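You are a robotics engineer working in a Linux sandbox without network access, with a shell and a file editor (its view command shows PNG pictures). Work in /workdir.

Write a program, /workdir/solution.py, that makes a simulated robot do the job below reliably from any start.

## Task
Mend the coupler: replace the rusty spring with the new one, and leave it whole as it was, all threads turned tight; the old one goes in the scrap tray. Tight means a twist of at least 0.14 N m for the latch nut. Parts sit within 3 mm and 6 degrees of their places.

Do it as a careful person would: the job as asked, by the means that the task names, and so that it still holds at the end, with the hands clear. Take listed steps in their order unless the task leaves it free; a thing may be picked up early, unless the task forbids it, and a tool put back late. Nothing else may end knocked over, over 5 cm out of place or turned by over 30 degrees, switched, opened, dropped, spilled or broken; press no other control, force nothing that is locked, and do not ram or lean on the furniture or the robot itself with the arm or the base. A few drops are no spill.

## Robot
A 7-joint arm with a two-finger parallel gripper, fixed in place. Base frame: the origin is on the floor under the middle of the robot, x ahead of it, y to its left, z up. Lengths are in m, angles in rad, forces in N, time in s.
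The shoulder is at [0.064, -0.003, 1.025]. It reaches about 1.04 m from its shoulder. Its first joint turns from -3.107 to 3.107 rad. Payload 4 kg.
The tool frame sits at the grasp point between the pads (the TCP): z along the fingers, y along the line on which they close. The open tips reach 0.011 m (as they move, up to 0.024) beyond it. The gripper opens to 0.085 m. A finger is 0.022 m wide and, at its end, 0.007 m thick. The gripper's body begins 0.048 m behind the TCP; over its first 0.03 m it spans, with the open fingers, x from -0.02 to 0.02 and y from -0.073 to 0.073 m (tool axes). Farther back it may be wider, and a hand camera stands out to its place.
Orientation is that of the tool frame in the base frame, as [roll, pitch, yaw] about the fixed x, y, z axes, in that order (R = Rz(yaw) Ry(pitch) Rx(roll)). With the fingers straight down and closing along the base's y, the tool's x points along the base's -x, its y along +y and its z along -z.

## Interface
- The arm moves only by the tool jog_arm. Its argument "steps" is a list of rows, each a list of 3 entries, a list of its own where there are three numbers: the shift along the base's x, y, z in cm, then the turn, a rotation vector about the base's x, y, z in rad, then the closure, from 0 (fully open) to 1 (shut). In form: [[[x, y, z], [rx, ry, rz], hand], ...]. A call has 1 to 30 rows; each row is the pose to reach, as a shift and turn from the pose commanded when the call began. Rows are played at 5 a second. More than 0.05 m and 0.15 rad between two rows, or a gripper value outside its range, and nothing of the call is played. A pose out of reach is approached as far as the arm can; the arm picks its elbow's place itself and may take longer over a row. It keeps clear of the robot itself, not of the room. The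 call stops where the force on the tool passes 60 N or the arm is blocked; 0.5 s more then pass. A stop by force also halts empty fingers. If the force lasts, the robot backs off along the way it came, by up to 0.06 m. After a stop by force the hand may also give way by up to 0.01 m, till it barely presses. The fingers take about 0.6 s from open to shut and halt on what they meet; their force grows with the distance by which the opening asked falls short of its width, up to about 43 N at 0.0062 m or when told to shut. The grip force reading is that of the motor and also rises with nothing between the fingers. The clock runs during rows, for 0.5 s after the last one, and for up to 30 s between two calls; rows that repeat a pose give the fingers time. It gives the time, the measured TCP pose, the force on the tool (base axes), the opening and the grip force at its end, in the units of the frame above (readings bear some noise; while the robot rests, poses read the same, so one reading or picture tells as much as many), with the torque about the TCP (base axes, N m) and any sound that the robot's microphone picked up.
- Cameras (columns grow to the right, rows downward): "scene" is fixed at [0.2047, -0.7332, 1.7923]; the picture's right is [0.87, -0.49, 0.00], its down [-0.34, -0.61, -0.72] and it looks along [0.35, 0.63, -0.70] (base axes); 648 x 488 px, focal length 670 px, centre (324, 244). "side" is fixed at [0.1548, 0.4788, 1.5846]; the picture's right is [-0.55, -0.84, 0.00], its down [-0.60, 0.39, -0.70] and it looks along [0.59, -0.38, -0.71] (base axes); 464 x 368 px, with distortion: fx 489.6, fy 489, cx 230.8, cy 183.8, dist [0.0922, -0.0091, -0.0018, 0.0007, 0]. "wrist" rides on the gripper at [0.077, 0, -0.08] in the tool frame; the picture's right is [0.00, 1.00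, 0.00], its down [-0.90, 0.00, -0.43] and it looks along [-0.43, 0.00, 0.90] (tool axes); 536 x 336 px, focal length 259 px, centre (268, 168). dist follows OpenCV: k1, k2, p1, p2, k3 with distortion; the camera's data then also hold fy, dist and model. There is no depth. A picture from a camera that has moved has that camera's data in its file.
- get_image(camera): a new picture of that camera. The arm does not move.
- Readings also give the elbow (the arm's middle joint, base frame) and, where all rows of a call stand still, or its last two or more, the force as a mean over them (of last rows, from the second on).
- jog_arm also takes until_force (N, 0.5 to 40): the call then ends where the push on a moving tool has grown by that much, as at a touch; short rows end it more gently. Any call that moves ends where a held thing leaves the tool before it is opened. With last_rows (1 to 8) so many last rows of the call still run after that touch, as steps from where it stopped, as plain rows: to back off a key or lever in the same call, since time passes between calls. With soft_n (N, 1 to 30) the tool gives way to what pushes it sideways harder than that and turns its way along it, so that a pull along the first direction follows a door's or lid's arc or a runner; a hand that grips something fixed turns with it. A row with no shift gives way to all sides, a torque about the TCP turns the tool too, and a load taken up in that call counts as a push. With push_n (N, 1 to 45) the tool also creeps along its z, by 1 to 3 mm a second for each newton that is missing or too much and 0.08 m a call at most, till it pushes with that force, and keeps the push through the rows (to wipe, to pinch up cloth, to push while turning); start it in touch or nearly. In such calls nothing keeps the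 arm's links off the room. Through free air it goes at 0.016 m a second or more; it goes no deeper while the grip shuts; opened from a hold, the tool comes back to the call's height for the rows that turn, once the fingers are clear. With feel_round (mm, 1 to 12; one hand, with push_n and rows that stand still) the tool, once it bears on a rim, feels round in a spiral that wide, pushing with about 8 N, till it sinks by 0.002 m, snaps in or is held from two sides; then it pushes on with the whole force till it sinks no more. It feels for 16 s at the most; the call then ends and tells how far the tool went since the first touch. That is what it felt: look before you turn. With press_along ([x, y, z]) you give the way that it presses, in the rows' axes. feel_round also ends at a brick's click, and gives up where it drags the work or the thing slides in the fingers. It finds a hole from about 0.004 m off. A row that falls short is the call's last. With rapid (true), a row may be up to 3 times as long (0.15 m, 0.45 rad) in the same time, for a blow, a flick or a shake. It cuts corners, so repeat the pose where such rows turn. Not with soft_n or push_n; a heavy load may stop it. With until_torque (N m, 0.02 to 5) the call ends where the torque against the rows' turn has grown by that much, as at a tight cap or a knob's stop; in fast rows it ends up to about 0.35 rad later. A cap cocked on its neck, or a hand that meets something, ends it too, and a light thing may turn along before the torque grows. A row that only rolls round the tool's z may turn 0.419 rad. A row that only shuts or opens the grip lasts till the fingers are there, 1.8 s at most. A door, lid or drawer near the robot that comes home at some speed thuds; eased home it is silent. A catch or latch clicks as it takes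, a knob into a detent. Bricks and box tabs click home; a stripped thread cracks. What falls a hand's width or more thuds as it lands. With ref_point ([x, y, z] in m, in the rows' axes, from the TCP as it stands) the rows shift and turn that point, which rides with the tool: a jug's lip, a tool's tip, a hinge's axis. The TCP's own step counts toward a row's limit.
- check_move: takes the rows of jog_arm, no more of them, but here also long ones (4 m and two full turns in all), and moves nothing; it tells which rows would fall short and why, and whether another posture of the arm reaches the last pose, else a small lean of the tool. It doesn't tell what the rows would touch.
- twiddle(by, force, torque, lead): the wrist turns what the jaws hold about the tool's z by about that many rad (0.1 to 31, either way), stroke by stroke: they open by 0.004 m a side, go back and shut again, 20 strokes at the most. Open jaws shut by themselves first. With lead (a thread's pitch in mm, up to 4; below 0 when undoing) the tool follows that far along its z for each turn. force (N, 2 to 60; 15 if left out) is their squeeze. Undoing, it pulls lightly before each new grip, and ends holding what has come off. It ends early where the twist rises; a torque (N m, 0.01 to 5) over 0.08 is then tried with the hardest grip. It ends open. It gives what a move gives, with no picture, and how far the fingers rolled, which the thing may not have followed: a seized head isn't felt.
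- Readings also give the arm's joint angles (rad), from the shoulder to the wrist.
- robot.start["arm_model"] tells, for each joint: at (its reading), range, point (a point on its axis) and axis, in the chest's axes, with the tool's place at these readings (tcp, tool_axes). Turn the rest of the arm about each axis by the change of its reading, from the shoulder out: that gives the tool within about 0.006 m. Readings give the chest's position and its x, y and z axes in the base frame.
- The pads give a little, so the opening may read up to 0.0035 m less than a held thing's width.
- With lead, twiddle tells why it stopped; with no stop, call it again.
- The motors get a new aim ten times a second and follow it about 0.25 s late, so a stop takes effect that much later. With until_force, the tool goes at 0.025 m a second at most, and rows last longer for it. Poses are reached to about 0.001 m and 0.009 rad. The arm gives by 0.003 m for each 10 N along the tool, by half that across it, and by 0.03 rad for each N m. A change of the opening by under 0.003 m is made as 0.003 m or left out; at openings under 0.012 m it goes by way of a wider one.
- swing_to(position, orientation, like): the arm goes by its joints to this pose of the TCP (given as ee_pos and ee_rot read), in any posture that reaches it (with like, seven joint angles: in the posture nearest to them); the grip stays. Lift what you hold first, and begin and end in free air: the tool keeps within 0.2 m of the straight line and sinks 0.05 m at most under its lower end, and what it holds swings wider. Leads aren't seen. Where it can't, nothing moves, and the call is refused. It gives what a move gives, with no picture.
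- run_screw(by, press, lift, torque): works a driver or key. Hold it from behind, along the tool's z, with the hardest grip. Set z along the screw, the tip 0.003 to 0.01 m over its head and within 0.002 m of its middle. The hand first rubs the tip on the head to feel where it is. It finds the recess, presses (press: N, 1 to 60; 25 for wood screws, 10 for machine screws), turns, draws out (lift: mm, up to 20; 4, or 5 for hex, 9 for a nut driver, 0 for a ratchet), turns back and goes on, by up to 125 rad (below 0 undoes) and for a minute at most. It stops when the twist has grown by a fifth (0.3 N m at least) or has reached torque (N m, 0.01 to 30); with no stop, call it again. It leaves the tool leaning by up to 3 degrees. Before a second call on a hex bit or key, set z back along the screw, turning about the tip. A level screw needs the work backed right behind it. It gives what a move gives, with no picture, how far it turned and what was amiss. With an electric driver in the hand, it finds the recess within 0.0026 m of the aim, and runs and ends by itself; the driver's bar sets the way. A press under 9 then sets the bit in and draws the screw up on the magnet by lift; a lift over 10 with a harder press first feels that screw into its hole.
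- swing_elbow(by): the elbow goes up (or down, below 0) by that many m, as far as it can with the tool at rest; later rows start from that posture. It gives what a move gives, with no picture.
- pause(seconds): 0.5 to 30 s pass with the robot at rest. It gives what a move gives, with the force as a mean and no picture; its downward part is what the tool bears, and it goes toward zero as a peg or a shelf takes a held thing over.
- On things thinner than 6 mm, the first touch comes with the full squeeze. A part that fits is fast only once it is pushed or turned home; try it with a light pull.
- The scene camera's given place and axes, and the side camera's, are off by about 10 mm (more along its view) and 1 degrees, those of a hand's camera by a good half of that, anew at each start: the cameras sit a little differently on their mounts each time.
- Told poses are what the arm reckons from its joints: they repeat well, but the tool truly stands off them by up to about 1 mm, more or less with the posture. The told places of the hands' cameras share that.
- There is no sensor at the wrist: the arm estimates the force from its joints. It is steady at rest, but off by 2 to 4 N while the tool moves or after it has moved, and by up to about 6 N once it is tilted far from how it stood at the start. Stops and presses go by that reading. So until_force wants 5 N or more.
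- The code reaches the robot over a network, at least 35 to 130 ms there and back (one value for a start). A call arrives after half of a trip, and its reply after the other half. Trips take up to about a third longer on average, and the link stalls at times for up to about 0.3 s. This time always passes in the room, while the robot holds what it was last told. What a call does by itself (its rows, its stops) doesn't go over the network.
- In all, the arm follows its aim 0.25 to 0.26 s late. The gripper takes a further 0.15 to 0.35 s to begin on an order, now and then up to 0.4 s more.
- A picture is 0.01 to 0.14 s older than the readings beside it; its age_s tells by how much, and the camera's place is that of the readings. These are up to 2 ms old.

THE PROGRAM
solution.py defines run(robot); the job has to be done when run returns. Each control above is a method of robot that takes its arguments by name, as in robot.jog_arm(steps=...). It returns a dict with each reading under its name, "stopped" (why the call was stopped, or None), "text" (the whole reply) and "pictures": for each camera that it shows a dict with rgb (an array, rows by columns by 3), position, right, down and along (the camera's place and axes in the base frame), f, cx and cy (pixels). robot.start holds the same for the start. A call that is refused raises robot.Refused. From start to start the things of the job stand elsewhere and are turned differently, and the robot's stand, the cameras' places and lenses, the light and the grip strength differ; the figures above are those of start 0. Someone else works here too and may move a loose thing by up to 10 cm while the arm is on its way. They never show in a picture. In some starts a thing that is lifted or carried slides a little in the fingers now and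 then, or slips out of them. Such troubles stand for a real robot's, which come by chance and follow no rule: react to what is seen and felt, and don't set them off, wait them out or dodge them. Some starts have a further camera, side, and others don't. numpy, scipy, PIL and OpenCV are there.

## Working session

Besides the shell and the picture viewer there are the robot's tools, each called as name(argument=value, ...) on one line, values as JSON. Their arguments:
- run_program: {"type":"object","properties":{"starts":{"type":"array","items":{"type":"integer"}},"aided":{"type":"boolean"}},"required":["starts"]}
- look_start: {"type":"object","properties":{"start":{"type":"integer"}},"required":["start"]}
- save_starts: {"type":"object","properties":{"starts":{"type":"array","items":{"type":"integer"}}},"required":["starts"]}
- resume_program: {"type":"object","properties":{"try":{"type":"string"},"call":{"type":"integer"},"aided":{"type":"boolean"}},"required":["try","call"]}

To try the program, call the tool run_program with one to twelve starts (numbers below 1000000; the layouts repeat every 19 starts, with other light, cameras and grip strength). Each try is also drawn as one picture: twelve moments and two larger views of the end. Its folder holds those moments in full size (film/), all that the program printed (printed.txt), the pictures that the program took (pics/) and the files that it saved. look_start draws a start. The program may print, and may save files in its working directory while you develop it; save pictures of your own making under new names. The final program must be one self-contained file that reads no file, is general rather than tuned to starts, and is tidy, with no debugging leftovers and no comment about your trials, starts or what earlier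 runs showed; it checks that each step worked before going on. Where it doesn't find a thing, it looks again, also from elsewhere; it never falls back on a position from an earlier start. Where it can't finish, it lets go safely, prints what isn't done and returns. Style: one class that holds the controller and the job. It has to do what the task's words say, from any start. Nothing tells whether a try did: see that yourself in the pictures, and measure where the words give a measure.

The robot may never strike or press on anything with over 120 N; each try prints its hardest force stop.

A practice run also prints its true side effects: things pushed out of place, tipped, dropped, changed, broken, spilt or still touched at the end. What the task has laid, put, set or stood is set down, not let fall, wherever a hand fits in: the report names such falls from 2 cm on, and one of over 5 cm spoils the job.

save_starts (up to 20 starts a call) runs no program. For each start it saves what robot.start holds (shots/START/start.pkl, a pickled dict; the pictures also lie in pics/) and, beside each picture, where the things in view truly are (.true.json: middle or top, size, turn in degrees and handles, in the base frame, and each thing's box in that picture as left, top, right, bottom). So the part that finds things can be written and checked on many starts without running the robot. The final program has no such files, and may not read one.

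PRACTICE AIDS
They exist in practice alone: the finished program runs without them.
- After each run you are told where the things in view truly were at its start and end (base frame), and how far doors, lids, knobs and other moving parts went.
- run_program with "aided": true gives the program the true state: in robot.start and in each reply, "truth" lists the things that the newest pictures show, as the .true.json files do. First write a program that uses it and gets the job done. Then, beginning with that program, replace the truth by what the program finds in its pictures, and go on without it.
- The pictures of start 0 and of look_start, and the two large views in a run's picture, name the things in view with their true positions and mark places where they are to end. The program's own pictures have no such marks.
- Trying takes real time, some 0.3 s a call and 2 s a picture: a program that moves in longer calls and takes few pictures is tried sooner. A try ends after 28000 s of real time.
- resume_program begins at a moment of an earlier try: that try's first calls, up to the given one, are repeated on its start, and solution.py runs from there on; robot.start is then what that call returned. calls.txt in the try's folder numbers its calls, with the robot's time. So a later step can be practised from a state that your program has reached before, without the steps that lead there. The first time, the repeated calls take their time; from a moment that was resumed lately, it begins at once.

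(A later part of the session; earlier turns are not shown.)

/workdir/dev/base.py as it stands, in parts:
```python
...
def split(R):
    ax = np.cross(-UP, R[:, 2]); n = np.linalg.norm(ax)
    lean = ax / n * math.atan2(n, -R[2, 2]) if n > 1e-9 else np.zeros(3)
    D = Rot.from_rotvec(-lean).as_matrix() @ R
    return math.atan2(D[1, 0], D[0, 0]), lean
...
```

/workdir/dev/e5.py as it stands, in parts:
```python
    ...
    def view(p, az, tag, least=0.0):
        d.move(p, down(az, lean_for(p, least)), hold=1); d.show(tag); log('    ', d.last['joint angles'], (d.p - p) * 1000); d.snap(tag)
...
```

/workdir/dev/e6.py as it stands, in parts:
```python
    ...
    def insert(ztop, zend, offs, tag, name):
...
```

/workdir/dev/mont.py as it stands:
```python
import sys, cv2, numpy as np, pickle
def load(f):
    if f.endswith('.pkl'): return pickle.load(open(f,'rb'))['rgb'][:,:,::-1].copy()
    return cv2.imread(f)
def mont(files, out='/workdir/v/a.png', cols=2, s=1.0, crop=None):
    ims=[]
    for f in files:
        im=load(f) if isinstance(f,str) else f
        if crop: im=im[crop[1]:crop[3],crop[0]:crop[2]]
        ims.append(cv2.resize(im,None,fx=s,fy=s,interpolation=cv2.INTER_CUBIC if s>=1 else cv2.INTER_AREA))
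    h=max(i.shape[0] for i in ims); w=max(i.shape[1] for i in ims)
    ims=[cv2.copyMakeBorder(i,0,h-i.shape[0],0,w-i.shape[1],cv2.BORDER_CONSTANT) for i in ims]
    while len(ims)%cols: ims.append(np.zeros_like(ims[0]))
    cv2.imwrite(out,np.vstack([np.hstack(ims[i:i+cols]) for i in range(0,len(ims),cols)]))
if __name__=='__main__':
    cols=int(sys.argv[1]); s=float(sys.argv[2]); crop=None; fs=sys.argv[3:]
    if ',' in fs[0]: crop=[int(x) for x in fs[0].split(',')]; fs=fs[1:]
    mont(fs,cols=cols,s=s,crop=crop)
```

```bash
cd /workdir; cat runs/007*/log.txt | cut -c1-150; ls runs/007*/*.pkl | xargs -n1 basename | tr '\n' ' '
```

```text
nut down t 302.9 p [0.5507, 0.1002, 0.7683] F [0.0, 1.2, -0.1] w 0.0187 ff 28.8 stopped in row 5: the force on the tool changed by as much a 
    latch nut [0.551, 0.1, 0.747] 44.0 0
gripped t 311.2 p [0.6538, -0.0579, 0.8484] F [0.9, 1.3, -1.7] w 0.038 ff 28.6  
clamp down t 318.5 p [0.5404, -0.0299, 0.7644] F [0.2, 1.3, -0.3] w 0.038 ff 29.0 stopped in row 5: the force on the tool changed by as much a 
    ball clamp [0.538, -0.039, 0.746] 74.0 0
    latch washer [0.54, -0.03, 0.753] 74.0 0
gripped t 327.3 p [0.6528, -0.0577, 0.8325] F [-0.1, 1.9, -0.6] w 0.0173 ff 28.8  
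rusty down t 335.5 p [0.6595, 0.1995, 0.7864] F [-0.3, 1.9, 0.8] w 0.0173 ff 28.5 stopped in row 6: the force on the tool changed by as much a 
    rusty spring [0.66, 0.2, 0.761] 74.0 0
spring gripped t 345.1 p [0.5851, -0.2833, 0.7864] F [0.2, 1.0, -0.6] w 0.018 ff 29.1  
    new spring [0.654, -0.058, 0.894] 98.0 1
spring try (3.5, 0) t 352.0 p [0.6543, -0.0539, 0.8993] F [-0.5, 1.6, 0.7] w 0.018 ff 28.7 stopped in row 6: the force on the tool changed by as much 
      off 4.0 -0.4 dz -0.2
    new spring [0.654, -0.054, 0.874] 98.0 1
spring try (2.5, 0) t 355.1 p [0.6543, -0.0564, 0.8921] F [-1.4, 0.2, 0.3] w 0.018 ff 28.8  
      off 1.6 0.3 dz -7.4
    new spring [0.654, -0.057, 0.867] 98.0 1
spring home t 359.3 p [0.6544, -0.0565, 0.8323] F [0.5, 1.3, 0.3] w 0.0176 ff 28.7 stopped in row 16: the force on the tool changed by as much  
    new spring [0.654, -0.057, 0.807] 99.0 0
    new spring [0.654, -0.057, 0.807] 99.0 0
clamp gripped t 368.0 p [0.5404, -0.0297, 0.7646] F [0.1, 1.3, -1.3] w 0.038 ff 28.8  
    ball clamp [0.651, -0.067, 0.901] 74.0 0
clamp try (3, 0) t 374.9 p [0.6548, -0.0551, 0.8814] F [0.1, 1.9, 1.1] w 0.038 ff 28.1 stopped in row 5: the force on the tool changed by as much a 
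      off 3.0 0.4 dz -0.1
    ball clamp [0.652, -0.064, 0.863] 74.0 0
clamp try (2, 0) t 378.1 p [0.6538, -0.0564, 0.874] F [-0.6, 0.1, -2.2] w 0.038 ff 29.2  
      off 1.5 -0.2 dz -7.5
    ball clamp [0.651, -0.066, 0.856] 74.0 0
clamp home t 380.7 p [0.6535, -0.0563, 0.8483] F [-0.2, 0.0, -0.2] w 0.038 ff 28.6 stopped in row 8: the force on the tool changed by as much a 
    ball clamp [0.651, -0.066, 0.83] 74.0 0
    ball clamp [0.651, -0.066, 0.83] 74.0 1
    latch washer [0.653, -0.057, 0.838] 74.0 1
nut gripped t 388.2 p [0.55, 0.0995, 0.7674] F [-0.8, 2.4, -1.5] w 0.0187 ff 28.9  
    latch nut [0.654, -0.058, 0.899] 44.0 0
nut try (3, 0) t 395.1 p [0.655, -0.0546, 0.8845] F [-0.1, 1.5, -0.4] w 0.0187 ff 29.0 stopped in row 5: the force on the tool changed by as much a 
      off 3.6 0.4 dz 0.0
    latch nut [0.655, -0.054, 0.864] 44.0 0
nut try (2, 0) t 398.3 p [0.6537, -0.0573, 0.8781] F [0.9, -1.4, 0.1] w 0.0187 ff 28.8  
      off 0.6 -0.1 dz -6.4
    latch nut [0.654, -0.057, 0.857] 44.0 1
nut home t 399.7 p [0.6536, -0.0576, 0.8756] F [0.5, -1.6, 0.2] w 0.0187 ff 29.0 stopped in row 3: the force on the tool changed by as much a 
    latch nut [0.654, -0.058, 0.855] 44.0 0
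    latch nut [0.654, -0.058, 0.855] 44.0 0
roll 1.05 t 403.1 p [0.6541, -0.0566, 0.8757] F [-0.5, 1.7, -0.9] w 0.0284 ff 0.0  
       [-0.02, -0.08, 0.07] [-0.504, 1.04, -1.014, 1.127, 0.836, 1.375, 1.95] [3.14, -0.007, 2.342]
closed t 405.0 p [0.6536, -0.057, 0.8755] F [-0.5, 1.1, -1.3] w 0.0187 ff 17.3  
roll -4.19 t 409.0 p [0.6539, -0.0574, 0.8742] F [2.0, -1.8, -0.2] w 0.0187 ff 17.8  
       [-0.31, 0.06, 0.06] [0.351, 0.993, 1.033, 1.189, -0.819, 1.37, -1.26] [-3.14, -0.005, -1.859]
    latch nut [0.654, -0.058, 0.854] 164.0 0
roll 4.19 t 414.3 p [0.6545, -0.0567, 0.8748] F [0.7, 1.1, -1.5] w 0.0284 ff 0.1  
       [-0.06, 0.16, 0.06] [-0.504, 1.04, -1.011, 1.131, 0.838, 1.37, 1.944] [3.14, -0.003, 2.337]
closed t 416.4 p [0.6535, -0.0568, 0.8741] F [-2.7, 0.0, -1.2] w 0.0187 ff 17.1  
roll -4.19 t 420.4 p [0.6538, -0.0577, 0.8728] F [1.5, -1.9, -1.3] w 0.0187 ff 16.9  
       [-0.18, -0.14, 0.04] [0.349, 0.993, 1.03, 1.194, -0.822, 1.365, -1.257] [-3.138, -0.002, -1.859]
    latch nut [0.654, -0.058, 0.853] -76.0 0
roll 4.19 t 425.8 p [0.6536, -0.0572, 0.8735] F [0.8, 1.9, -1.5] w 0.0284 ff 0.0  
       [-0.24, -0.03, 0.17] [-0.504, 1.042, -1.011, 1.134, 0.838, 1.37, 1.941] [3.141, -0.005, 2.335]
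closed t 427.5 p [0.6533, -0.0566, 0.8732] F [-2.2, 1.1, -1.1] w 0.0187 ff 17.3  
roll -4.19 t 431.6 p [0.6536, -0.0577, 0.872] F [0.1, -3.1, -1.0] w 0.0187 ff 17.8  
       [-0.08, 0.12, 0.06] [0.347, 0.995, 1.03, 1.194, -0.822, 1.365, -1.26] [-3.138, -0.002, -1.862]
    latch nut [0.654, -0.058, 0.852] 43.0 0
roll 4.19 t 436.8 p [0.654, -0.0571, 0.8726] F [-0.2, 2.1, -1.9] w 0.0284 ff 0.1  
       [-0.24, -0.02, 0.08] [-0.504, 1.042, -1.012, 1.138, 0.843, 1.365, 1.943] [3.141, -0.002, 2.342]
closed t 438.6 p [0.6536, -0.0569, 0.8731] F [-2.7, 1.2, -1.8] w 0.0193 ff 17.7  
roll -4.19 t 442.6 p [0.6539, -0.0574, 0.8714] F [2.7, -0.6, -0.7] w 0.0187 ff 17.2  
       [-0.13, 0.07, 0.1] [0.349, 0.997, 1.03, 1.192, -0.82, 1.365, -1.26] [-3.139, -0.005, -1.86]
    latch nut [0.654, -0.058, 0.851] 164.0 0
roll 4.19 t 447.7 p [0.6537, -0.0567, 0.8724] F [-1.5, 1.3, -0.9] w 0.0284 ff 0.1  
       [-0.1, -0.25, 0.14] [-0.508, 1.044, -1.016, 1.14, 0.845, 1.365, 1.941] [3.138, -0.004, 2.341]
roll -2.09 t 449.7 p [0.6538, -0.0561, 0.8722] F [-0.8, 1.2, -2.0] w 0.0284 ff 0.0  
       [0.02, -0.14, 0.09] [0.131, 0.852, 0.48, 1.183, -0.391, 1.19, 0.59] [-3.138, -0.005, 0.241]
tw t 513.1 p [0.654, -0.0571, 0.8663] F [-0.2, 0.7, 0.4] w 0.0292 ff 0.0  
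: [[1.0, 0.0, 0.0], [0.0, 1.0, 0.0], [0.0, 0.0, 1.0]]
fingers rolled: 16.232
strokes: 6
    latch nut [0.654, -0.058, 0.847] -46.0 0
tw t 550.9 p [0.6538, -0.0565, 0.8648] F [0.1, 1.5, -1.4] w 0.0292 ff 0.0 the twist at the wrist rose to the torque asked for 
: [[1.0, 0.0, 0.0], [0.0, 1.0, 0.0], [0.0, 0.0, 1.0]]
fingers rolled: 4.538
strokes: 4
stopped: the twist at the wrist rose to the torque asked for
    latch nut [0.654, -0.058, 0.846] 34.0 0
00_spring_pre.pkl 01_spring_held.pkl 02_spring_over.pkl 03_spring_try.pkl 04_spring_try.pkl 05_spring_on.pkl 06_clamp_pre.pkl 07_clamp_held.pkl 08_clamp_over.pkl 09_clamp_try.pkl 10_clamp_try.pkl 11_clamp_on.pkl 12_nut_pre.pkl 13_nut_held.pkl 14_nut_over.pkl 15_nut_try.pkl 16_nut_try.pkl 17_nut_on.pkl 18_nut_free.pkl 19_stroke.pkl 20_stroke.pkl 21_stroke.pkl 22_stroke.pkl 23_tw.pkl 24_tw.pkl 25_end.pkl 
```

```bash
cd /workdir; python3 dev/mont.py 3 1.0 runs/006_start{0,1,4,5,7,14}/00*.pkl  runs/006_start{0,4,7}/04*.pkl runs/006_start{0,5,14}/08*.pkl
```

```text
(no output)
```

View /workdir/v/a.png

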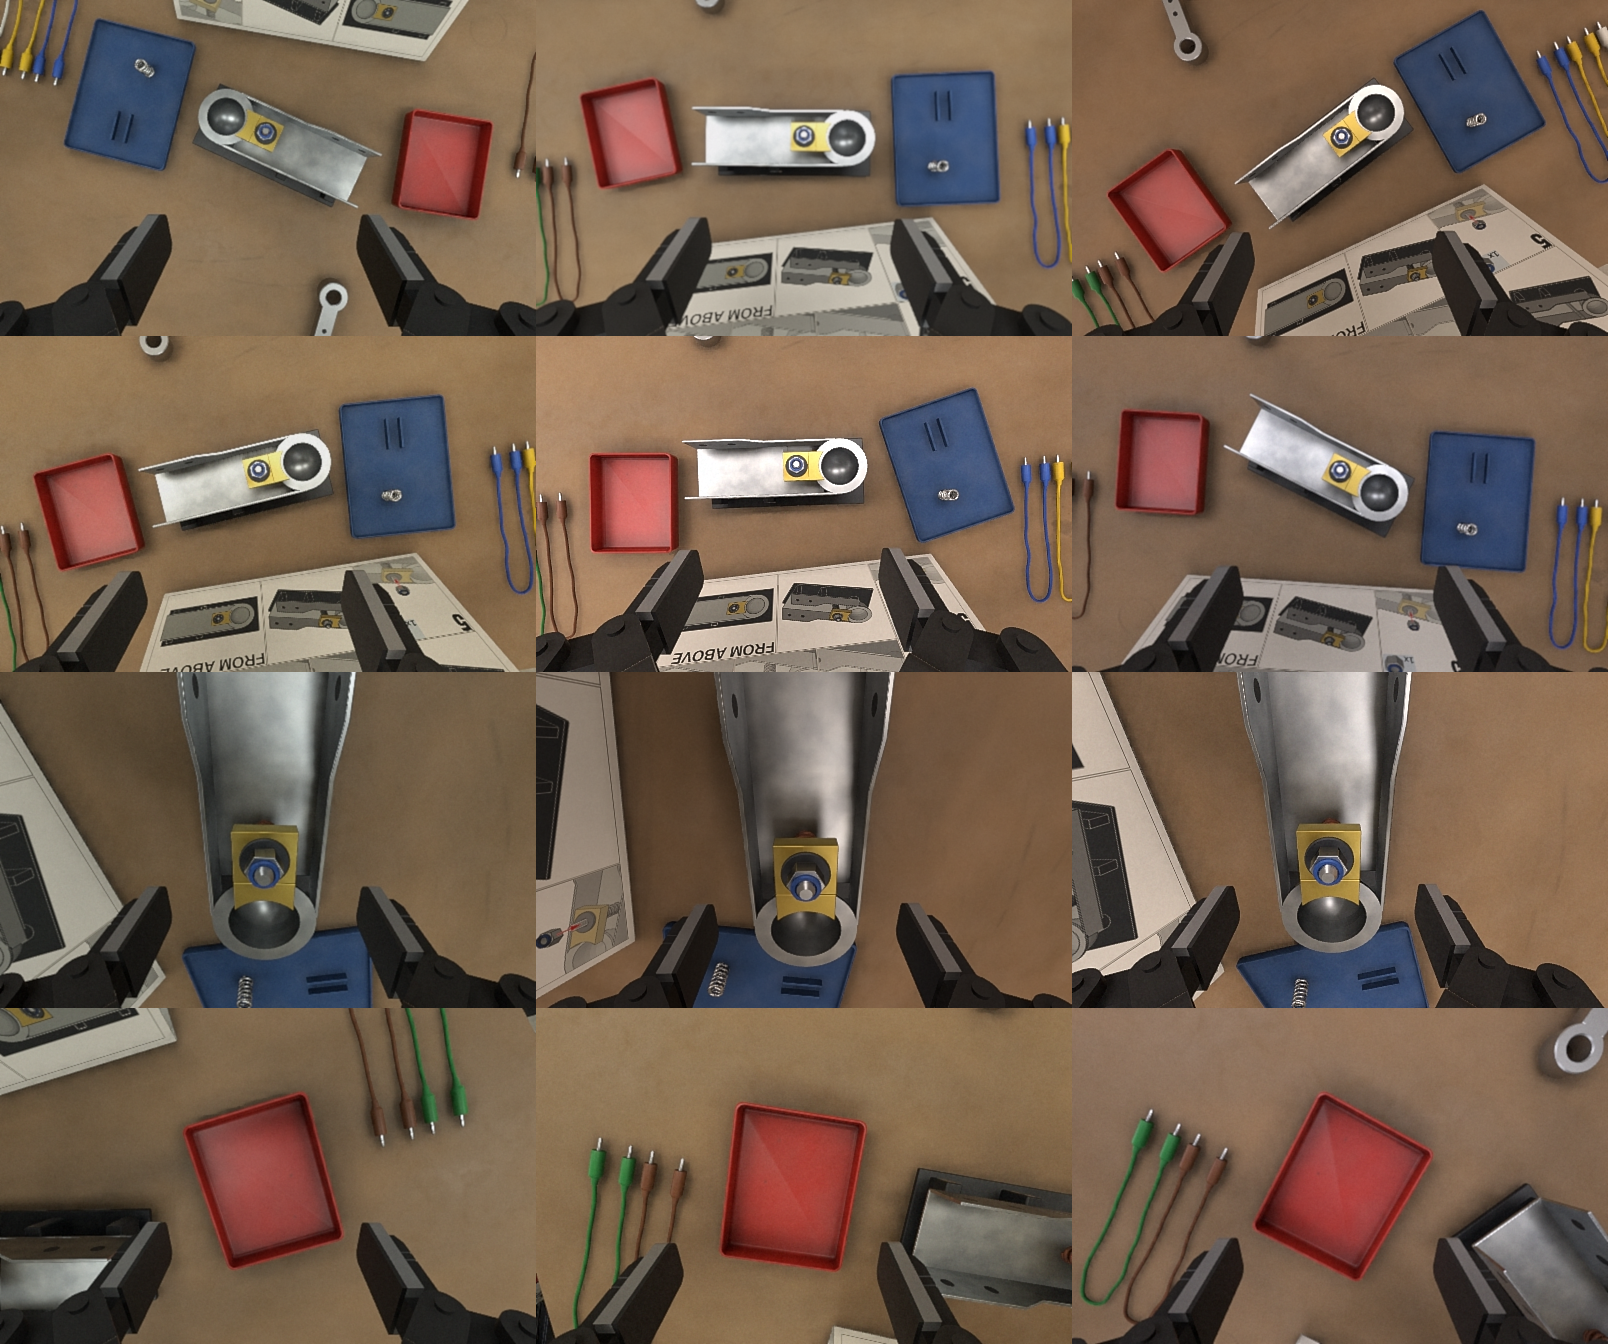

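```bash
cd /workdir; R=runs/007_start11; python3 dev/mont.py 5 2.6 200,130,320,290 $R/00*.pkl $R/01*.pkl $R/02*.pkl $R/03*.pkl $R/05*.pkl $R/07*.pkl $R/08*.pkl $R/11*.pkl $R/12*.pkl $R/13*.pkl $R/14*.pkl $R/18*.pkl $R/25*.pkl runs/006_start0/04*.pkl runs/006_start4/07*.pkl
```

```text
(no output)
```

View /workdir/v/a.png

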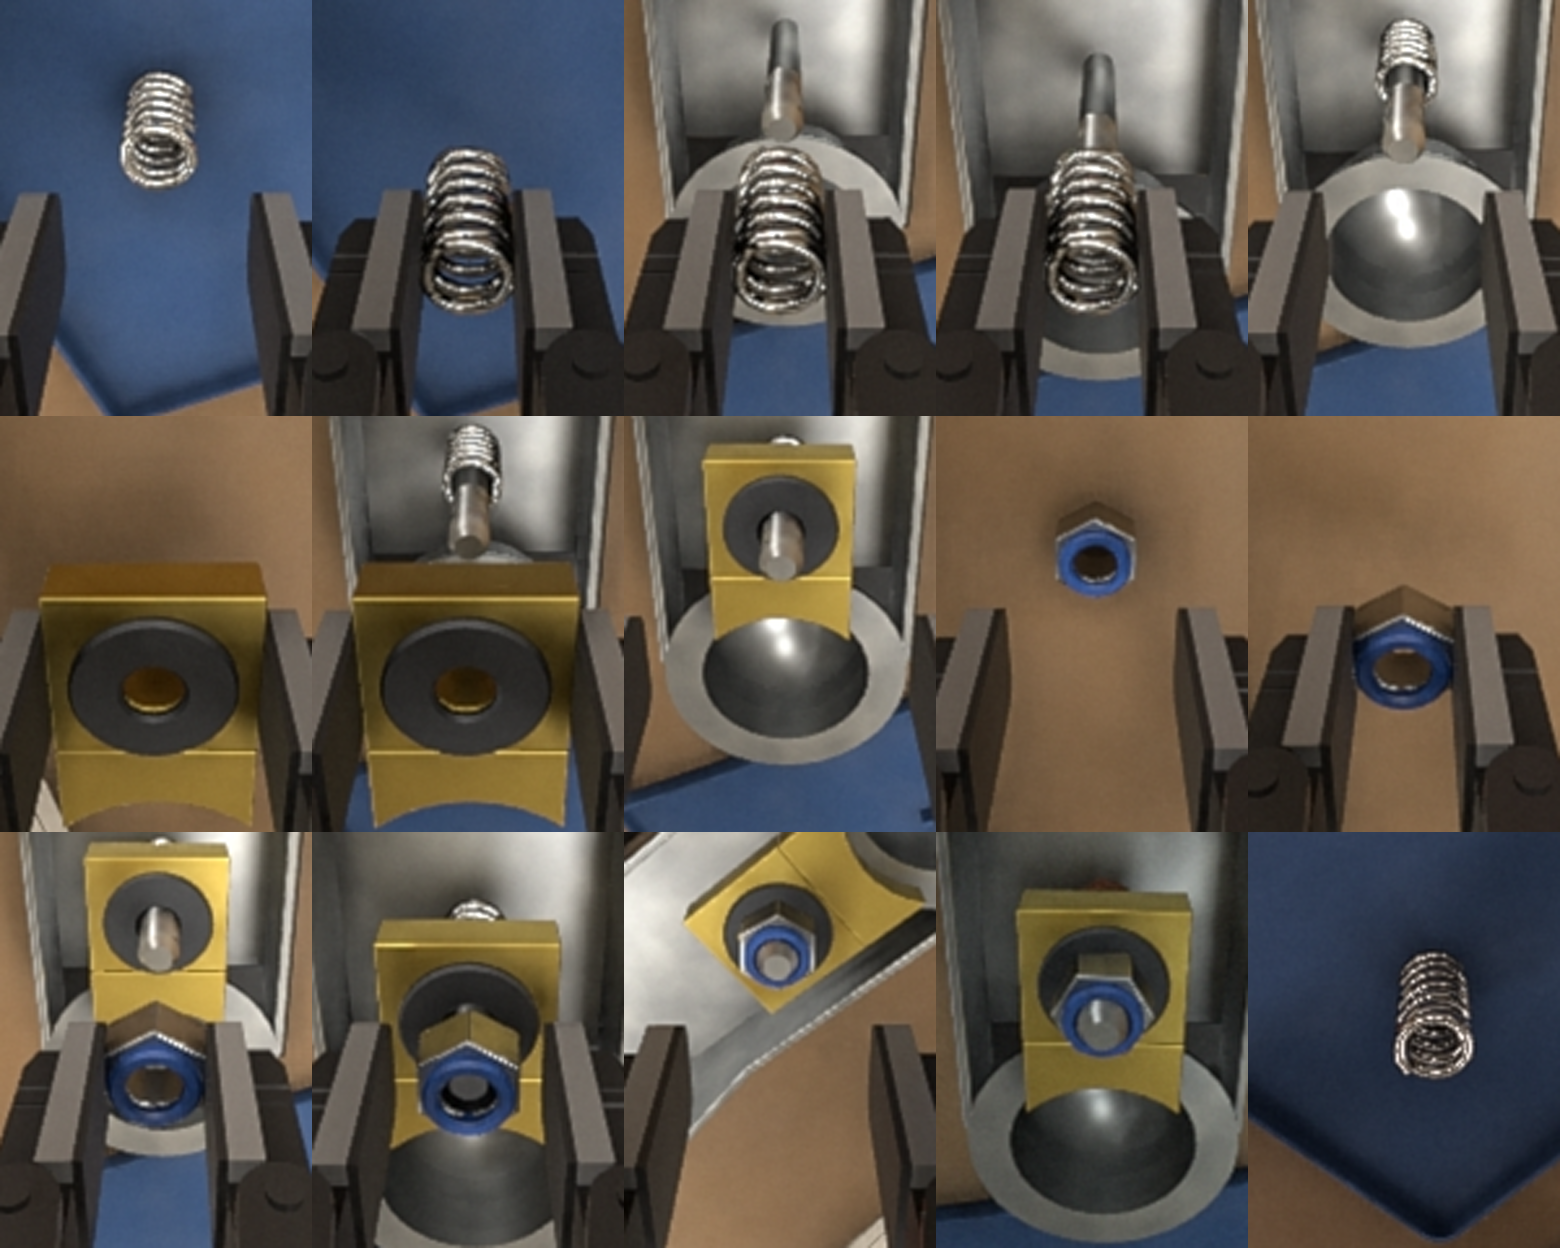

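```bash
cd /workdir; cat > dev/cs.py <<'EOF'
import pickle, glob, json, numpy as np, cv2
np.set_printoptions(precision=2, suppress=True, linewidth=200)
def proj(p, P):
    d=np.array(P)-p['position']; z=d@p['along']; return np.array([d@p['right']/z*p['f']+p['cx'], d@p['down']/z*p['f']+p['cy']])
def col(p,P,r=2):
    u,v=proj(p,P).round().astype(int); return np.median(p['rgb'][max(v-r,0):v+r+1,max(u-r,0):u+r+1].reshape(-1,3),0)
def table(p):
    im=p['rgb'].astype(float); R,G,B=im.transpose(2,0,1); m=(R>G*1.1)&(G>B*1.1)&(R<1.7*G)&(R>50); return np.median(im[m],0), m.mean()
f=lambda c: '(%3d %.2f %.2f)'%(c[1],c[0]/c[1],c[2]/c[1])
for s in [0,1,4,5,7,14]:
    T=json.load(open(f'runs/006_start{s}/truth1.json')); a=np.radians(T['ball coupler']['yaw']); ex=np.array([np.cos(a),np.sin(a),0]); n=np.array(T['latch nut']['centre']); n[2]=0
    for k in ['00','04']:
        p=pickle.load(open(glob.glob(f'runs/006_start{s}/{k}*.pkl')[0],'rb'))
        print(s,k,'table',f(table(p)[0]),'steel',f(col(p,n+0.07*ex+[0,0,.79],5)),'brass',f(col(p,n-0.024*ex+[0,0,.836],1)),'blue',f(col(p,np.array(T['latch parts tray']['centre']) if 'latch parts tray' in T else n,4)) if k=='00' else '', 'red', f(col(p,T['scrap']['top'],4)) if k=='00' else '')
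for s in range(19):
    p=pickle.load(open(f'shots/{s}/start.pkl','rb'))['pictures']
    print(s,*[c+f(table(q)[0]) for c,q in p.items()], end=' | ' if s%2==0 else '\n')
EOF
python3 dev/cs.py
```

```text
0 00 table (109 1.22 0.74) steel (133 0.98 0.97) brass (151 1.15 0.48) blue ( 76 0.71 1.43) red ( 82 2.15 0.93)
0 04 table ( 89 1.21 0.73) steel (156 0.97 0.98) brass (106 1.16 0.45) blue  red 
1 00 table (118 1.21 0.76) steel (225 0.99 1.00) brass (234 1.03 0.65) blue ( 87 0.72 1.46) red (120 1.67 0.97)
1 04 table (118 1.22 0.75) steel (198 0.98 1.01) brass (145 1.16 0.48) blue  red 
4 00 table ( 95 1.32 0.73) steel (175 1.05 0.96) brass (205 1.18 0.57) blue ( 71 0.79 1.41) red ( 92 1.93 0.92)
4 04 table ( 87 1.33 0.72) steel (140 1.05 0.96) brass (137 1.06 0.96) blue  red 
5 00 table (112 1.24 0.71) steel (211 1.00 0.95) brass ( 62 1.02 0.94) blue ( 82 0.74 1.38) red (108 1.79 0.90)
5 04 table (102 1.25 0.70) steel (179 0.99 0.94) brass (137 1.18 0.45) blue  red 
7 00 table (120 1.29 0.75) steel (231 1.03 0.99) brass ( 59 1.02 0.98) blue ( 88 0.76 1.42) red (112 1.98 0.95)
7 04 table (109 1.29 0.74) steel (192 1.03 0.98) brass ( 82 1.15 0.87) blue  red 
14 00 table ( 98 1.26 0.80) steel (205 1.00 1.03) brass (197 1.16 0.52) blue ( 71 0.73 1.51) red ( 97 1.81 1.01)
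14 04 table ( 90 1.26 0.78) steel (175 0.99 1.03) brass ( 87 1.00 1.11) blue  red 
0 scene( 71 1.27 0.70) wrist(109 1.21 0.74) side( 98 1.22 0.72) | 1 scene(133 1.17 0.77) wrist(142 1.20 0.75) side(140 1.20 0.76)
2 scene(116 1.27 0.73) wrist(108 1.24 0.72) side(103 1.25 0.71) | 3 scene(109 1.22 0.72) wrist( 99 1.26 0.73) side(118 1.21 0.75)
4 scene( 94 1.18 0.79) wrist( 90 1.29 0.74) side( 99 1.30 0.75) | 5 scene(114 1.32 0.69) wrist(107 1.25 0.70) side(128 1.21 0.73)
6 scene( 98 1.19 0.74) wrist(109 1.25 0.76) side(105 1.26 0.71) | 7 scene(115 1.29 0.75) wrist(127 1.26 0.75) side(131 1.25 0.78)
8 scene(112 1.25 0.77) wrist(113 1.27 0.74) side(133 1.22 0.77) | 9 scene(111 1.25 0.75) wrist( 99 1.23 0.73) side(118 1.25 0.72)
10 scene( 93 1.31 0.72) wrist(119 1.26 0.72) side(112 1.28 0.74) | 11 scene(101 1.22 0.77) wrist(107 1.27 0.72) side(105 1.29 0.74)
12 scene(111 1.26 0.72) wrist(150 1.23 0.76) side(125 1.25 0.75) | 13 scene(105 1.28 0.73) wrist( 97 1.27 0.73) side(116 1.16 0.76)
14 scene( 90 1.17 0.79) wrist( 95 1.26 0.79) side(101 1.24 0.76) | 15 scene(117 1.18 0.77) wrist(118 1.23 0.75) side(108 1.17 0.80)
16 scene(121 1.20 0.79) wrist(118 1.25 0.76) side(126 1.26 0.79) | 17 scene(122 1.25 0.73) wrist(119 1.24 0.75) side(130 1.22 0.76)
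18 scene( 95 1.27 0.73) wrist( 87 1.26 0.74) side( 98 1.18 0.78) | 
```

save_starts(starts=[19,20,21,22,23,24,25,26,27,28,29,30,31,32,33,34,35,36,37,38])

```text
shots/19: start.pkl, pics/000_scene.true.json, pics/000_wrist.true.json, pics/000_side.true.json
shots/20: start.pkl, pics/000_scene.true.json, pics/000_wrist.true.json, pics/000_side.true.json
shots/21: start.pkl, pics/000_scene.true.json, pics/000_wrist.true.json, pics/000_side.true.json
shots/22: start.pkl, pics/000_scene.true.json, pics/000_wrist.true.json, pics/000_side.true.json
shots/23: start.pkl, pics/000_scene.true.json, pics/000_wrist.true.json, pics/000_side.true.json
shots/24: start.pkl, pics/000_scene.true.json, pics/000_wrist.true.json, pics/000_side.true.json
shots/25: start.pkl, pics/000_scene.true.json, pics/000_wrist.true.json, pics/000_side.true.json
shots/26: start.pkl, pics/000_scene.true.json, pics/000_wrist.true.json, pics/000_side.true.json
shots/27: start.pkl, pics/000_scene.true.json, pics/000_wrist.true.json, pics/000_side.true.json
shots/28: start.pkl, pics/000_scene.true.json, pics/000_wrist.true.json, pics/000_side.true.json
shots/29: start.pkl, pics/000_scene.true.json, pics/000_wrist.true.json, pics/000_side.true.json
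shots/30: start.pkl, pics/000_scene.true.json, pics/000_wrist.true.json, pics/000_side.true.json
shots/31: start.pkl, pics/000_scene.true.json, pics/000_wrist.true.json, pics/000_side.true.json
shots/32: start.pkl, pics/000_scene.true.json, pics/000_wrist.true.json, pics/000_side.true.json
shots/33: start.pkl, pics/000_scene.true.json, pics/000_wrist.true.json, pics/000_side.true.json
shots/34: start.pkl, pics/000_scene.true.json, pics/000_wrist.true.json, pics/000_side.true.json
shots/35: start.pkl, pics/000_scene.true.json, pics/000_wrist.true.json, pics/000_side.true.json
shots/36: start.pkl, pics/000_scene.true.json, pics/000_wrist.true.json, pics/000_side.true.json
shots/37: start.pkl, pics/000_scene.true.json, pics/000_wrist.true.json, pics/000_side.true.json
shots/38: start.pkl, pics/000_scene.true.json, pics/000_wrist.true.json, pics/000_side.true.json
```

```bash
cd /workdir; mkdir -p src; cat > src/a_head.py <<'EOF'
"""Mend the ball coupler: swap its rusty latch spring for the new one."""
import math
from types import SimpleNamespace

import cv2
import numpy as np
from scipy.ndimage import map_coordinates
from scipy.optimize import least_squares
from scipy.spatial.transform import Rotation

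MM = 0.001
UP = np.array([0.0, 0.0, 1.0])

# Heights over the floor; the bench's is a first guess that a touch on the stud corrects.
BENCH_Z = 0.740
STUD_TOP = 117 * MM
# Where each part's underside sits, measured from the top of the stud.
SEAT = {"spring": -67 * MM, "clamp": -33 * MM, "washer": -21 * MM, "nut": -18 * MM}
HEIGHT = {"spring": 34 * MM, "clamp": 12 * MM, "washer": 3 * MM, "nut": 14 * MM}
WIDTH = {"spring": 17.6 * MM, "clamp": 38 * MM, "washer": 30 * MM, "nut": 19 * MM}
BENCH_COLOUR = np.array([137.5, 110.0, 82.0])


# ---------------------------------------------------------------- geometry
def wrap(angle, period=2 * math.pi):
    return (angle + period / 2) % period - period / 2


def heading(angle):
    return np.array([math.cos(angle), math.sin(angle), 0.0])


def at(point, z):
    return np.array([point[0], point[1], z])


def turn(vector):
    return Rotation.from_rotvec(vector).as_matrix()


def turn_between(start, end):
    return Rotation.from_matrix(end @ start.T).as_rotvec()


def frame(position, axes=None):
    pose = np.eye(4)
    pose[:3, 3] = position
    if axes is not None:
        pose[:3, :3] = axes
    return pose


def upright(position, yaw=0.0):
    return frame(position, turn(UP * yaw))


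def nudge(pose, step):
    """The pose after a shift and a turn (six numbers) in its own axes."""
    return pose @ frame(step[:3], turn(step[3:]))


def carry(pose, points):
    return np.asarray(points) @ pose[:3, :3].T + pose[:3, 3]


def yaw_of(pose):
    return math.atan2(pose[1, 0], pose[0, 0])


def tool_axes(azimuth, lean=(0.0, 0.0, 0.0)):
    """Fingers down with the camera toward `azimuth`, then leant by a rotation vector."""
    c, s = math.cos(azimuth), math.sin(azimuth)
    return turn(lean) @ np.array([[c, s, 0.0], [s, -c, 0.0], [0.0, 0.0, -1.0]])


def swing(start, end):
    """The shortest rotation vector from one unit vector to another."""
    axis = np.cross(start, end)
    size = np.linalg.norm(axis)
    return axis / size * math.atan2(size, start @ end) if size > 1e-9 else np.zeros(3)


def azimuth_and_lean(axes):
    lean = swing(-UP, axes[:3, 2])
    return yaw_of(turn(-lean) @ axes[:3, :3]), lean


def tip_reach(opening):
    """How far the fingertips stand beyond the TCP."""
    return MM * float(np.interp(opening / MM, [0, 15, 25, 35, 45, 60, 85], [24.5, 24.6, 24.3, 23.4, 22.2, 19.2, 11.3]))


def box_corners(xs, ys, zs):
    return np.array([[x, y, z] for x in xs for y in ys for z in zs])


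def circle(radius, z, count=24):
    angles = np.arange(count) * 2 * math.pi / count
    return np.stack([radius * np.cos(angles), radius * np.sin(angles), np.full(count, z)], 1)


def cylinder(radius, low, high):
    return np.vstack([circle(radius, low), circle(radius, high)])

EOF
cat > src/b_vision.py <<'EOF'

# ---------------------------------------------------------------- pictures
def make_view(picture, mount=np.zeros(6)):
    """A picture with its colours balanced on the bench top and its camera pose corrected by `mount`."""
    rgb = cv2.GaussianBlur(picture["rgb"].astype(np.float32), (0, 0), 0.6)
    r, g, b = cv2.split(rgb)
    bench = (r > 1.1 * g) & (r < 1.45 * g) & (b < 0.87 * g) & (b > 0.62 * g) & (g > 40)
    if bench.mean() > 0.04:
        rgb *= (BENCH_COLOUR / np.median(rgb[bench], axis=0)).astype(np.float32)
    lens = np.array([[picture["f"], 0, picture["cx"]], [0, picture.get("fy", picture["f"]), picture["cy"]], [0, 0, 1.0]])
    if np.any(picture.get("dist", 0)):
        rgb = cv2.undistort(rgb, lens, np.asarray(picture["dist"], float))
    axes = Rotation.from_matrix(np.stack([picture[k] for k in ("right", "down", "along")], 1)).as_matrix()
    told = frame(picture["position"], axes)
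    return SimpleNamespace(rgb=rgb, lens=lens, told=told, pose=nudge(told, mount), hidden=np.zeros(rgb.shape[:2], np.uint8))


def project(view, points, pose=None):
    pose = view.pose if pose is None else pose
    local = (np.asarray(points) - pose[:3, 3]) @ pose[:3, :3]
    return (local / np.maximum(local[..., 2:], 1e-3) @ view.lens.T)[..., :2]


def on_level(view, pixels, z):
    """Where the rays through these pixels meet a level plane."""
    pixels = np.asarray(pixels, float)
    rays = np.concatenate([pixels, np.ones_like(pixels[..., :1])], -1) @ np.linalg.inv(view.lens).T @ view.pose[:3, :3].T
    return view.pose[:3, 3] + rays * ((z - view.pose[2, 3]) / np.minimum(rays[..., 2:], -1e-3))


def shade(view, solids):
    """Mask of the pixels that these convex solids (arrays of corners) cover."""
    mask = np.zeros(view.hidden.shape, np.uint8)
    for corners in solids:
        cv2.fillConvexPoly(mask, cv2.convexHull(np.clip(project(view, corners), -2000, 2000).round().astype(np.int32)), 1)
    return mask


def finger_solids(tool, opening):
    half, tip = opening / 2, tip_reach(opening)
    boxes = []
    for side in (-1, 1):
        boxes.append(box_corners((-13 * MM, 13 * MM), (side * (half - MM), side * (half + 9 * MM)), (tip - 40 * MM, tip + 2 * MM)))
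        boxes.append(box_corners((-15 * MM, 15 * MM), (side * half, side * (half + 18 * MM)), (tip - 50 * MM, tip - 9 * MM)))
        boxes.append(box_corners((-21 * MM, 21 * MM), (side * (half - 4 * MM), side * (half + 45 * MM)), (-70 * MM, tip - 39 * MM)))
    return [carry(tool, box) for box in boxes]


def plan_view(view, image, centre, half, pixel):
    """Resample an image onto the level square round `centre`; rows run along y, columns along x."""
    steps = np.arange(-round(half / pixel), round(half / pixel) + 1) * pixel
    xs, ys = np.meshgrid(steps, steps)
    points = centre + np.stack([xs, ys, np.zeros_like(xs)], -1)
    pixels = project(view, points).astype(np.float32)
    return cv2.remap(image.astype(np.float32), pixels, None, cv2.INTER_LINEAR), points


def tint(view, name):
    """How strongly each pixel shows a colour, from 0 to 1, whatever its brightness."""
    r, g, b = cv2.split(view.rgb)
    level = g + 8
    if name == "brass":
        value = ((2 * g - r - b) / level - 0.08) / 0.12 * (r > 0.92 * g)
    elif name == "blue":
        value = ((b - r) / (b + r + 16) - 0.08) / 0.1
    elif name == "red":
        value = ((r + b - 2 * g) / level - 0.25) / 0.2 * (r > 1.3 * b)
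    elif name == "grey":
        value = (0.26 - np.hypot(r - g, b - g) / level) / 0.12
    else:
        value = (0.2 - np.hypot(r - 1.25 * g, b - 0.745 * g) / level) / 0.1 * (g > 45) * (g < 175)
    return np.clip(value, 0, 1) * (view.hidden == 0)


def contrast(view, part):
    """An image, linear in colour, that is higher on the part than round it."""
    r, g, b = cv2.split(view.rgb)
    if part == "clamp":
        return np.maximum(2 * g - r - b, 0)
    if part == "nut":
        return np.maximum(b - r, 0)
    return -np.abs(b - r)


# ---------------------------------------------------------------- outlines
def round_wall(radius, low, high, count=36):
    """Samples of a wall as rows of x, y, outward x, outward y, lower z, upper z."""
    out = circle(1.0, 0.0, count)[:, :2]
    return np.hstack([out * radius, out, np.tile([low, high], (count, 1))])


def clamp_wall():
    rows = [[18, y, 1, 0, 0, 12] for y in np.linspace(-16, 16, 13)]
    for side in (-1, 1):
        rows += [[x, side * 19, 0, side, 0, 12] for x in np.linspace(-12, 15, 10)]
        rows += [[x, side * 18, 0, side, 0, 12] for x in np.linspace(-33, -19, 6)]
    rows += [[-54 + 24.7 * math.cos(a), 24.7 * math.sin(a), -math.cos(a), -math.sin(a), 0, 12] for a in np.linspace(-0.6, 0.6, 11)]
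    return np.array(rows) * [MM, MM, 1, 1, MM, MM]


# Each part's frame lies in the middle of its hole, on its underside. Of the nut, its blue collar is tracked.
WALL = {"clamp": clamp_wall(), "washer": round_wall(15 * MM, 0, 3 * MM), "nut": round_wall(8.6 * MM, 11 * MM, 14 * MM)}


def outline(view, part, pose):
    """Points on the part's silhouette in its own frame, and a step outward from each."""
    eye = carry(np.linalg.inv(pose), view.pose[:3, 3])
    wall = WALL[part]
    facing = np.sum((eye[:2] - wall[:, :2]) * wall[:, 2:4], 1) > 0
    points = np.column_stack([wall[:, :2], np.where(facing, wall[:, 4], wall[:, 5])])
    along = np.column_stack([-wall[:, 3], wall[:, 2], np.zeros(len(wall))])
    return points, along


def find_edges(view, image, pose, points, along, reach, blind):
    """For outline points, the nearest place across the outline where the image falls off."""
    pixels = project(view, carry(pose, points))
    tangent = project(view, carry(pose, points + 0.1 * MM * along)) - pixels
    normal = np.column_stack([-tangent[:, 1], tangent[:, 0]]) / np.linalg.norm(tangent, axis=1)[:, None]
    offsets = np.arange(-reach - 1.5, reach + 1.51, 0.5)
    probes = (pixels[:, None] + normal[:, None] * offsets[:, None]).transpose(2, 0, 1)[::-1]
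    profile = map_coordinates(image, probes, order=1, mode="nearest")
    fall = profile[:, :-4] - profile[:, 4:]
    offsets = offsets[2:-2]
    best = 1 + np.argmax((fall * np.exp(-0.5 * (offsets / (reach + 1)) ** 2))[:, 1:-1], 1)
    before, peak, after = (fall[np.arange(len(best)), best + k] for k in (-1, 0, 1))
    offset = offsets[best] + 0.5 * np.clip((after - before) / (2 * np.maximum(2 * peak - before - after, 1e-3)), -1, 1)
    seen = map_coordinates(blind, probes[:, :, len(offsets) // 2 + 2], order=0, cval=1) == 0
    good = seen & (peak > 7)
    return SimpleNamespace(points=points[good], pixels=(pixels + normal * offset[:, None])[good], normals=normal[good], visible=int(seen.sum()))


def edge_errors(view, edges, pose, camera=None):
    return np.sum((project(view, carry(pose, edges.points), camera) - edges.pixels) * edges.normals, 1)


def fit_outline(view, parts, pose, spread, solids=(), reaches=(6, 3, 2)):
    """Fit a rigid stack, given as (part, height over the stack's frame) pairs, to the edges in a view.

    `spread` is how far each of the pose's six numbers may be off. `solids` are corner arrays in the
    stack's frame that hide all parts but the nut. Returns the pose, the share of the outline that was
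    found, and the edges.
    """
    images = {part: contrast(view, part) for part, _ in parts}
    spread = np.asarray(spread, float)
    step = np.zeros(6)
    for reach in reaches:
        now = nudge(pose, step * spread)
        covered = view.hidden | shade(view, [carry(now, solid) for solid in solids])
        found = []
        for part, lift in parts:
            points, along = outline(view, part, now @ frame(UP * lift))
            found.append(find_edges(view, images[part], now, points + UP * lift, along, reach, view.hidden if part == "nut" else covered))
        edges = SimpleNamespace(**{key: np.vstack([getattr(one, key) for one in found]) for key in ("points", "pixels", "normals")})
        step = least_squares(lambda x: np.append(edge_errors(view, edges, nudge(pose, x * spread)), 0.7 * x), step,
                             loss="soft_l1", f_scale=0.5, max_nfev=12).x
    pose = nudge(pose, step * spread)
    share = np.sum(np.abs(edge_errors(view, edges, pose)) < 1.0) / max(sum(one.visible for one in found), 12)
    return pose, share, edges


# ---------------------------------------------------------------- finding things
def blobs(mask, points, smallest, largest):
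    """Middles and masks of the patches of a plan view whose area lies in a range."""
    cell = (points[0, 1, 0] - points[0, 0, 0]) ** 2
    count, labels, stats, _ = cv2.connectedComponentsWithStats(mask.astype(np.uint8))
    return [(points[labels == k].mean(0), labels == k) for k in range(1, count) if smallest < stats[k, cv2.CC_STAT_AREA] * cell < largest]


def coupler_candidates(view, bench_z):
    """Brass patches of the clamp's size that lie amid steel, with bench top farther round; best first."""
    centre = np.array([0.2, 0.0, bench_z + STUD_TOP + SEAT["washer"]])
    brass, points = plan_view(view, tint(view, "brass"), centre, 0.9, 3 * MM)
    grey, bench = (plan_view(view, tint(view, name), centre, 0.9, 3 * MM)[0] for name in ("grey", "bench"))
    ranked = []
    for middle, patch in blobs(cv2.morphologyEx(brass, cv2.MORPH_CLOSE, np.ones((3, 3))) > 0.5, points, 400e-6, 4500e-6):
        away = np.linalg.norm(points - middle, axis=2)
        area = brass[patch].sum() * (3 * MM) ** 2
        ranked.append((min(area / 1200e-6, 1) * grey[(away > 0.03) & (away < 0.05)].mean() * bench[(away > 0.09) & (away < 0.14)].mean(), middle))
    return [middle for score, middle in sorted(ranked, key=lambda item: -item[0]) if score > 0.02]


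def match_clamp(view, centre, half):
    """The upright clamp's likeliest pose in a square, and a score up to 1."""
    pixel = 1.5 * MM
    brass, points = plan_view(view, tint(view, "brass"), centre + UP * HEIGHT["clamp"], half, pixel)
    xs, ys = np.meshgrid(*[np.arange(-34, 35) * pixel / MM] * 2)
    best = (-1.0, None)
    for yaw in np.arange(48) * math.pi / 24:
        x, y = xs * math.cos(yaw) + ys * math.sin(yaw), ys * math.cos(yaw) - xs * math.sin(yaw)
        body = (x < 18) & (x > -37) & (abs(y) < 19) & (np.hypot(x + 54, y) > 24.7)
        face = body & (np.hypot(x, y) > 15)
        rim = (~body & (x < 28) & (x > -45) & (abs(y) < 27)) | (np.hypot(x, y) < 13)
        score = cv2.filter2D(brass, -1, (face / face.sum() - rim / rim.sum()).astype(np.float32), borderType=cv2.BORDER_CONSTANT)
        peak = np.unravel_index(np.argmax(score), score.shape)
        if score[peak] > best[0]:
            best = (float(score[peak]), upright(at(points[peak], centre[2]), yaw))
    return best[1], best[0]

EOF
cat > dev/lib.py <<'EOF'
import glob, pickle, json, sys
sys.path.insert(0,'/workdir/dev')
for _f in sorted(glob.glob('/workdir/src/[ab]*.py')): exec(compile(open(_f).read(), _f, 'exec'))
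from mont import mont
np.set_printoptions(precision=2, suppress=True, linewidth=200)
def load(f, mount=np.zeros(6), fingers=True):
    p = pickle.load(open(glob.glob(f)[0], 'rb')); v = make_view(p, mount); v.raw = p
    v.tool = frame(p['ee_pos'], Rotation.from_euler('xyz', p['ee_rot']).as_matrix()); v.w = p['w']
    if fingers: v.hidden = shade(v, finger_solids(v.tool, v.w))
    v.T = {t['name']: t for t in p.get('truth') or []}
    return v
def draw(v, pts=(), edges=None, c=None, half=60, s=3, mask=None):
    im = np.clip(v.rgb, 0, 255).astype(np.uint8)[:, :, ::-1].copy()
    if mask is not None: im[mask > 0] = im[mask > 0] * 0.6 + np.array([0, 60, 0])
    if c is None: c = np.mean(pts, 0)
    if half is None: x0 = y0 = 0
    else:
        x0, y0 = int(np.clip(c[0] - half, 0, im.shape[1] - 2 * half)), int(np.clip(c[1] - half, 0, im.shape[0] - 2 * half)); im = im[y0:y0 + 2 * half, x0:x0 + 2 * half]
    im = cv2.resize(im, None, fx=s, fy=s, interpolation=cv2.INTER_CUBIC)
    for P, col in ((pts, (0, 0, 255)), (edges.pixels if edges is not None else [], (0, 255, 0))):
        for q in P: cv2.circle(im, (int((q[0] - x0 + .5) * s), int((q[1] - y0 + .5) * s)), 1, col, -1)
    return im
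EOF
cat > dev/t1.py <<'EOF'
exec(open('/workdir/dev/lib.py').read())
import time
bad=0
for s in range(39):
    d=pickle.load(open(f'shots/{s}/start.pkl','rb'))
    out=[]
    for c in ('scene','side'):
        if c not in d['pictures']: out.append('none'); continue
        T={t['name']:t for t in json.load(open(f'shots/{s}/pics/000_scene.true.json'))['things']}
        t0=time.time(); cs=coupler_candidates(make_view(d['pictures'][c]),BENCH_Z)
        out.append([int(1000*np.linalg.norm((m-T['ball clamp']['centre'])[:2])) for m in cs])
    print(s,out,T['ball coupler']['centre'][:2] if s>=19 and s<24 else '',end=' | ' if s%3<2 else '\n')
print(time.time()-t0)
ims=[]
STACK=[('clamp',0),('washer',.012),('nut',.015)]; SOL=[cylinder(.012,.015,.027),cylinder(.0095,.027,.030),cylinder(.006,.02,.034)]
for s in [0,1,4,5,7,14]:
    for k in range(6):
        v=load(f'runs/006_start{s}/0{k}*.pkl'); n=np.array(v.T['latch nut']['centre'])
        pose,sc=match_clamp(v,at(n,.824),0.06)
        p2,sh,e=fit_outline(v,STACK,pose,[.005,.005,.005,.02,.02,.15],SOL)
        if s in (1,4): print(s,k,'%.2f'%sc,(pose[:3,3]-at(n,.824))*1000,'%.2f'%sh,(p2[:3,3]-at(n,.824))*1000,'%.1f'%(np.degrees(yaw_of(p2))-v.T['ball clamp']['yaw']))
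        if s in (1,4,7) and k in (0,1,3,4): ims.append(draw(v,project(v,carry(p2,e.points)),e,half=56,s=3,mask=v.hidden))
mont(ims,cols=4)
EOF
python3 dev/t1.py
```

```text
0 [[25, 348], [18, 204, 385, 409, 390, 203, 435]]  | 1 [[5, 333], [18, 377]]  | 2 [[31, 534, 236, 332, 317], [17, 487, 368, 372, 1089]] 
3 [[14, 305, 322], [7, 355, 439, 351, 473]]  | 4 [[72, 253, 168, 324], [17, 430, 411, 610]]  | 5 [[6, 353], [9, 454, 334]] 
6 [[6, 210, 335, 306], [21, 326, 447]]  | 7 [[24, 310, 302], [6, 397, 400]]  | 8 [[23, 242, 328], [12, 387]] 
9 [[39, 327, 303], [27, 370, 270, 350]]  | 10 [[18, 573, 424], [18, 453, 182, 425, 439]]  | 11 [[5, 399, 188, 215, 407, 203], [21, 361]] 
12 [[59, 286], [15, 476, 355]]  | 13 [[2, 636, 241, 330, 327], [2, 432, 367, 352]]  | 14 [[17, 230, 194, 333, 330], [7, 367, 420, 354]] 
15 [[12, 373], [2, 419, 422]]  | 16 [[9, 244, 361, 375], [10, 398, 412]]  | 17 [[20, 331], [15, 398, 1047]] 
18 [[20, 259, 407, 382, 245], [11, 419, 227, 239, 423]]  | 19 [[14, 251, 412], [15, 461, 396]] [0.675, 0.103] | 20 [[17, 340, 438, 334], [25, 304, 314]] [0.463, -0.444]
21 [[6, 209, 378], [9, 399, 388, 538]] [0.644, 0.268] | 22 [[44, 258, 263], [15, 176, 392, 472, 443, 401, 402, 195]] [0.451, 0.527] | 23 [[28, 216, 343], [32, 454, 339]] [0.644, -0.254]
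24 [[29, 372, 170, 263, 394, 221], [5, 196, 398]]  | 25 [[8, 313, 309], [18, 361, 359, 153, 513]]  | 26 [[22, 221, 342, 321], [20, 332, 319, 358, 327]] 
27 [[6, 381, 430, 366], [15, 259]]  | 28 [[43, 176, 147, 337], [12, 480, 396, 331]]  | 29 [[36, 363, 338], [1, 375, 380, 519]] 
30 [[8, 320], [16, 476, 446, 453]]  | 31 [[0, 321, 357], [10, 475, 417]]  | 32 [[12, 247, 195, 367], [37, 361, 457, 362]] 
33 [[51, 314], [7, 399, 425, 395]]  | 34 [[8, 345, 336], [3, 374, 364]]  | 35 [[20, 231, 201, 335, 348], [15, 349]] 
36 [[26, 207, 409], [17, 420]]  | 37 [[49, 205, 177, 330, 304], [14, 391, 398]]  | 38 [[17, 189, 430], [20, 292, 380, 329]] 
0.09825348854064941
1 0 0.84 [-1.5  4.5  0. ] 0.98 [ -0.72   2.96 -15.74] -0.4
1 1 0.85 [-1.5  4.5  0. ] 0.94 [ -5.4    8.75 -12.75] -0.2
1 2 0.83 [0.  1.5 0. ] 0.80 [  5.64   6.55 -15.62] -0.2
1 3 0.79 [-1.5  1.5  0. ] 0.69 [  4.86   5.58 -11.96] 0.9
1 4 0.76 [0. 3. 0.] 0.76 [-4.95 -0.33 -7.95] -0.2
1 5 0.84 [-1.5  1.5  0. ] 0.88 [ -5.48  -1.09 -10.23] -0.5
4 0 0.87 [-9.  3.  0.] 0.99 [ -6.58   2.34 -11.42] 0.3
4 1 0.86 [-7.5  3.   0. ] 0.94 [-12.67   4.27  -9.25] -0.7
4 2 0.84 [-3.  6.  0.] 0.79 [-4.48 11.58 -9.15] 0.2
4 3 0.79 [-3.  6.  0.] 0.75 [-4.04  9.45 -5.08] 0.7
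4 4 0.77 [ 1.5 -6.   0. ] 0.74 [ 2.46 -9.17 -5.94] 0.3
4 5 0.84 [ 0. -6.  0.] 0.85 [ 2.05 -9.96 -8.38] 0.0
```

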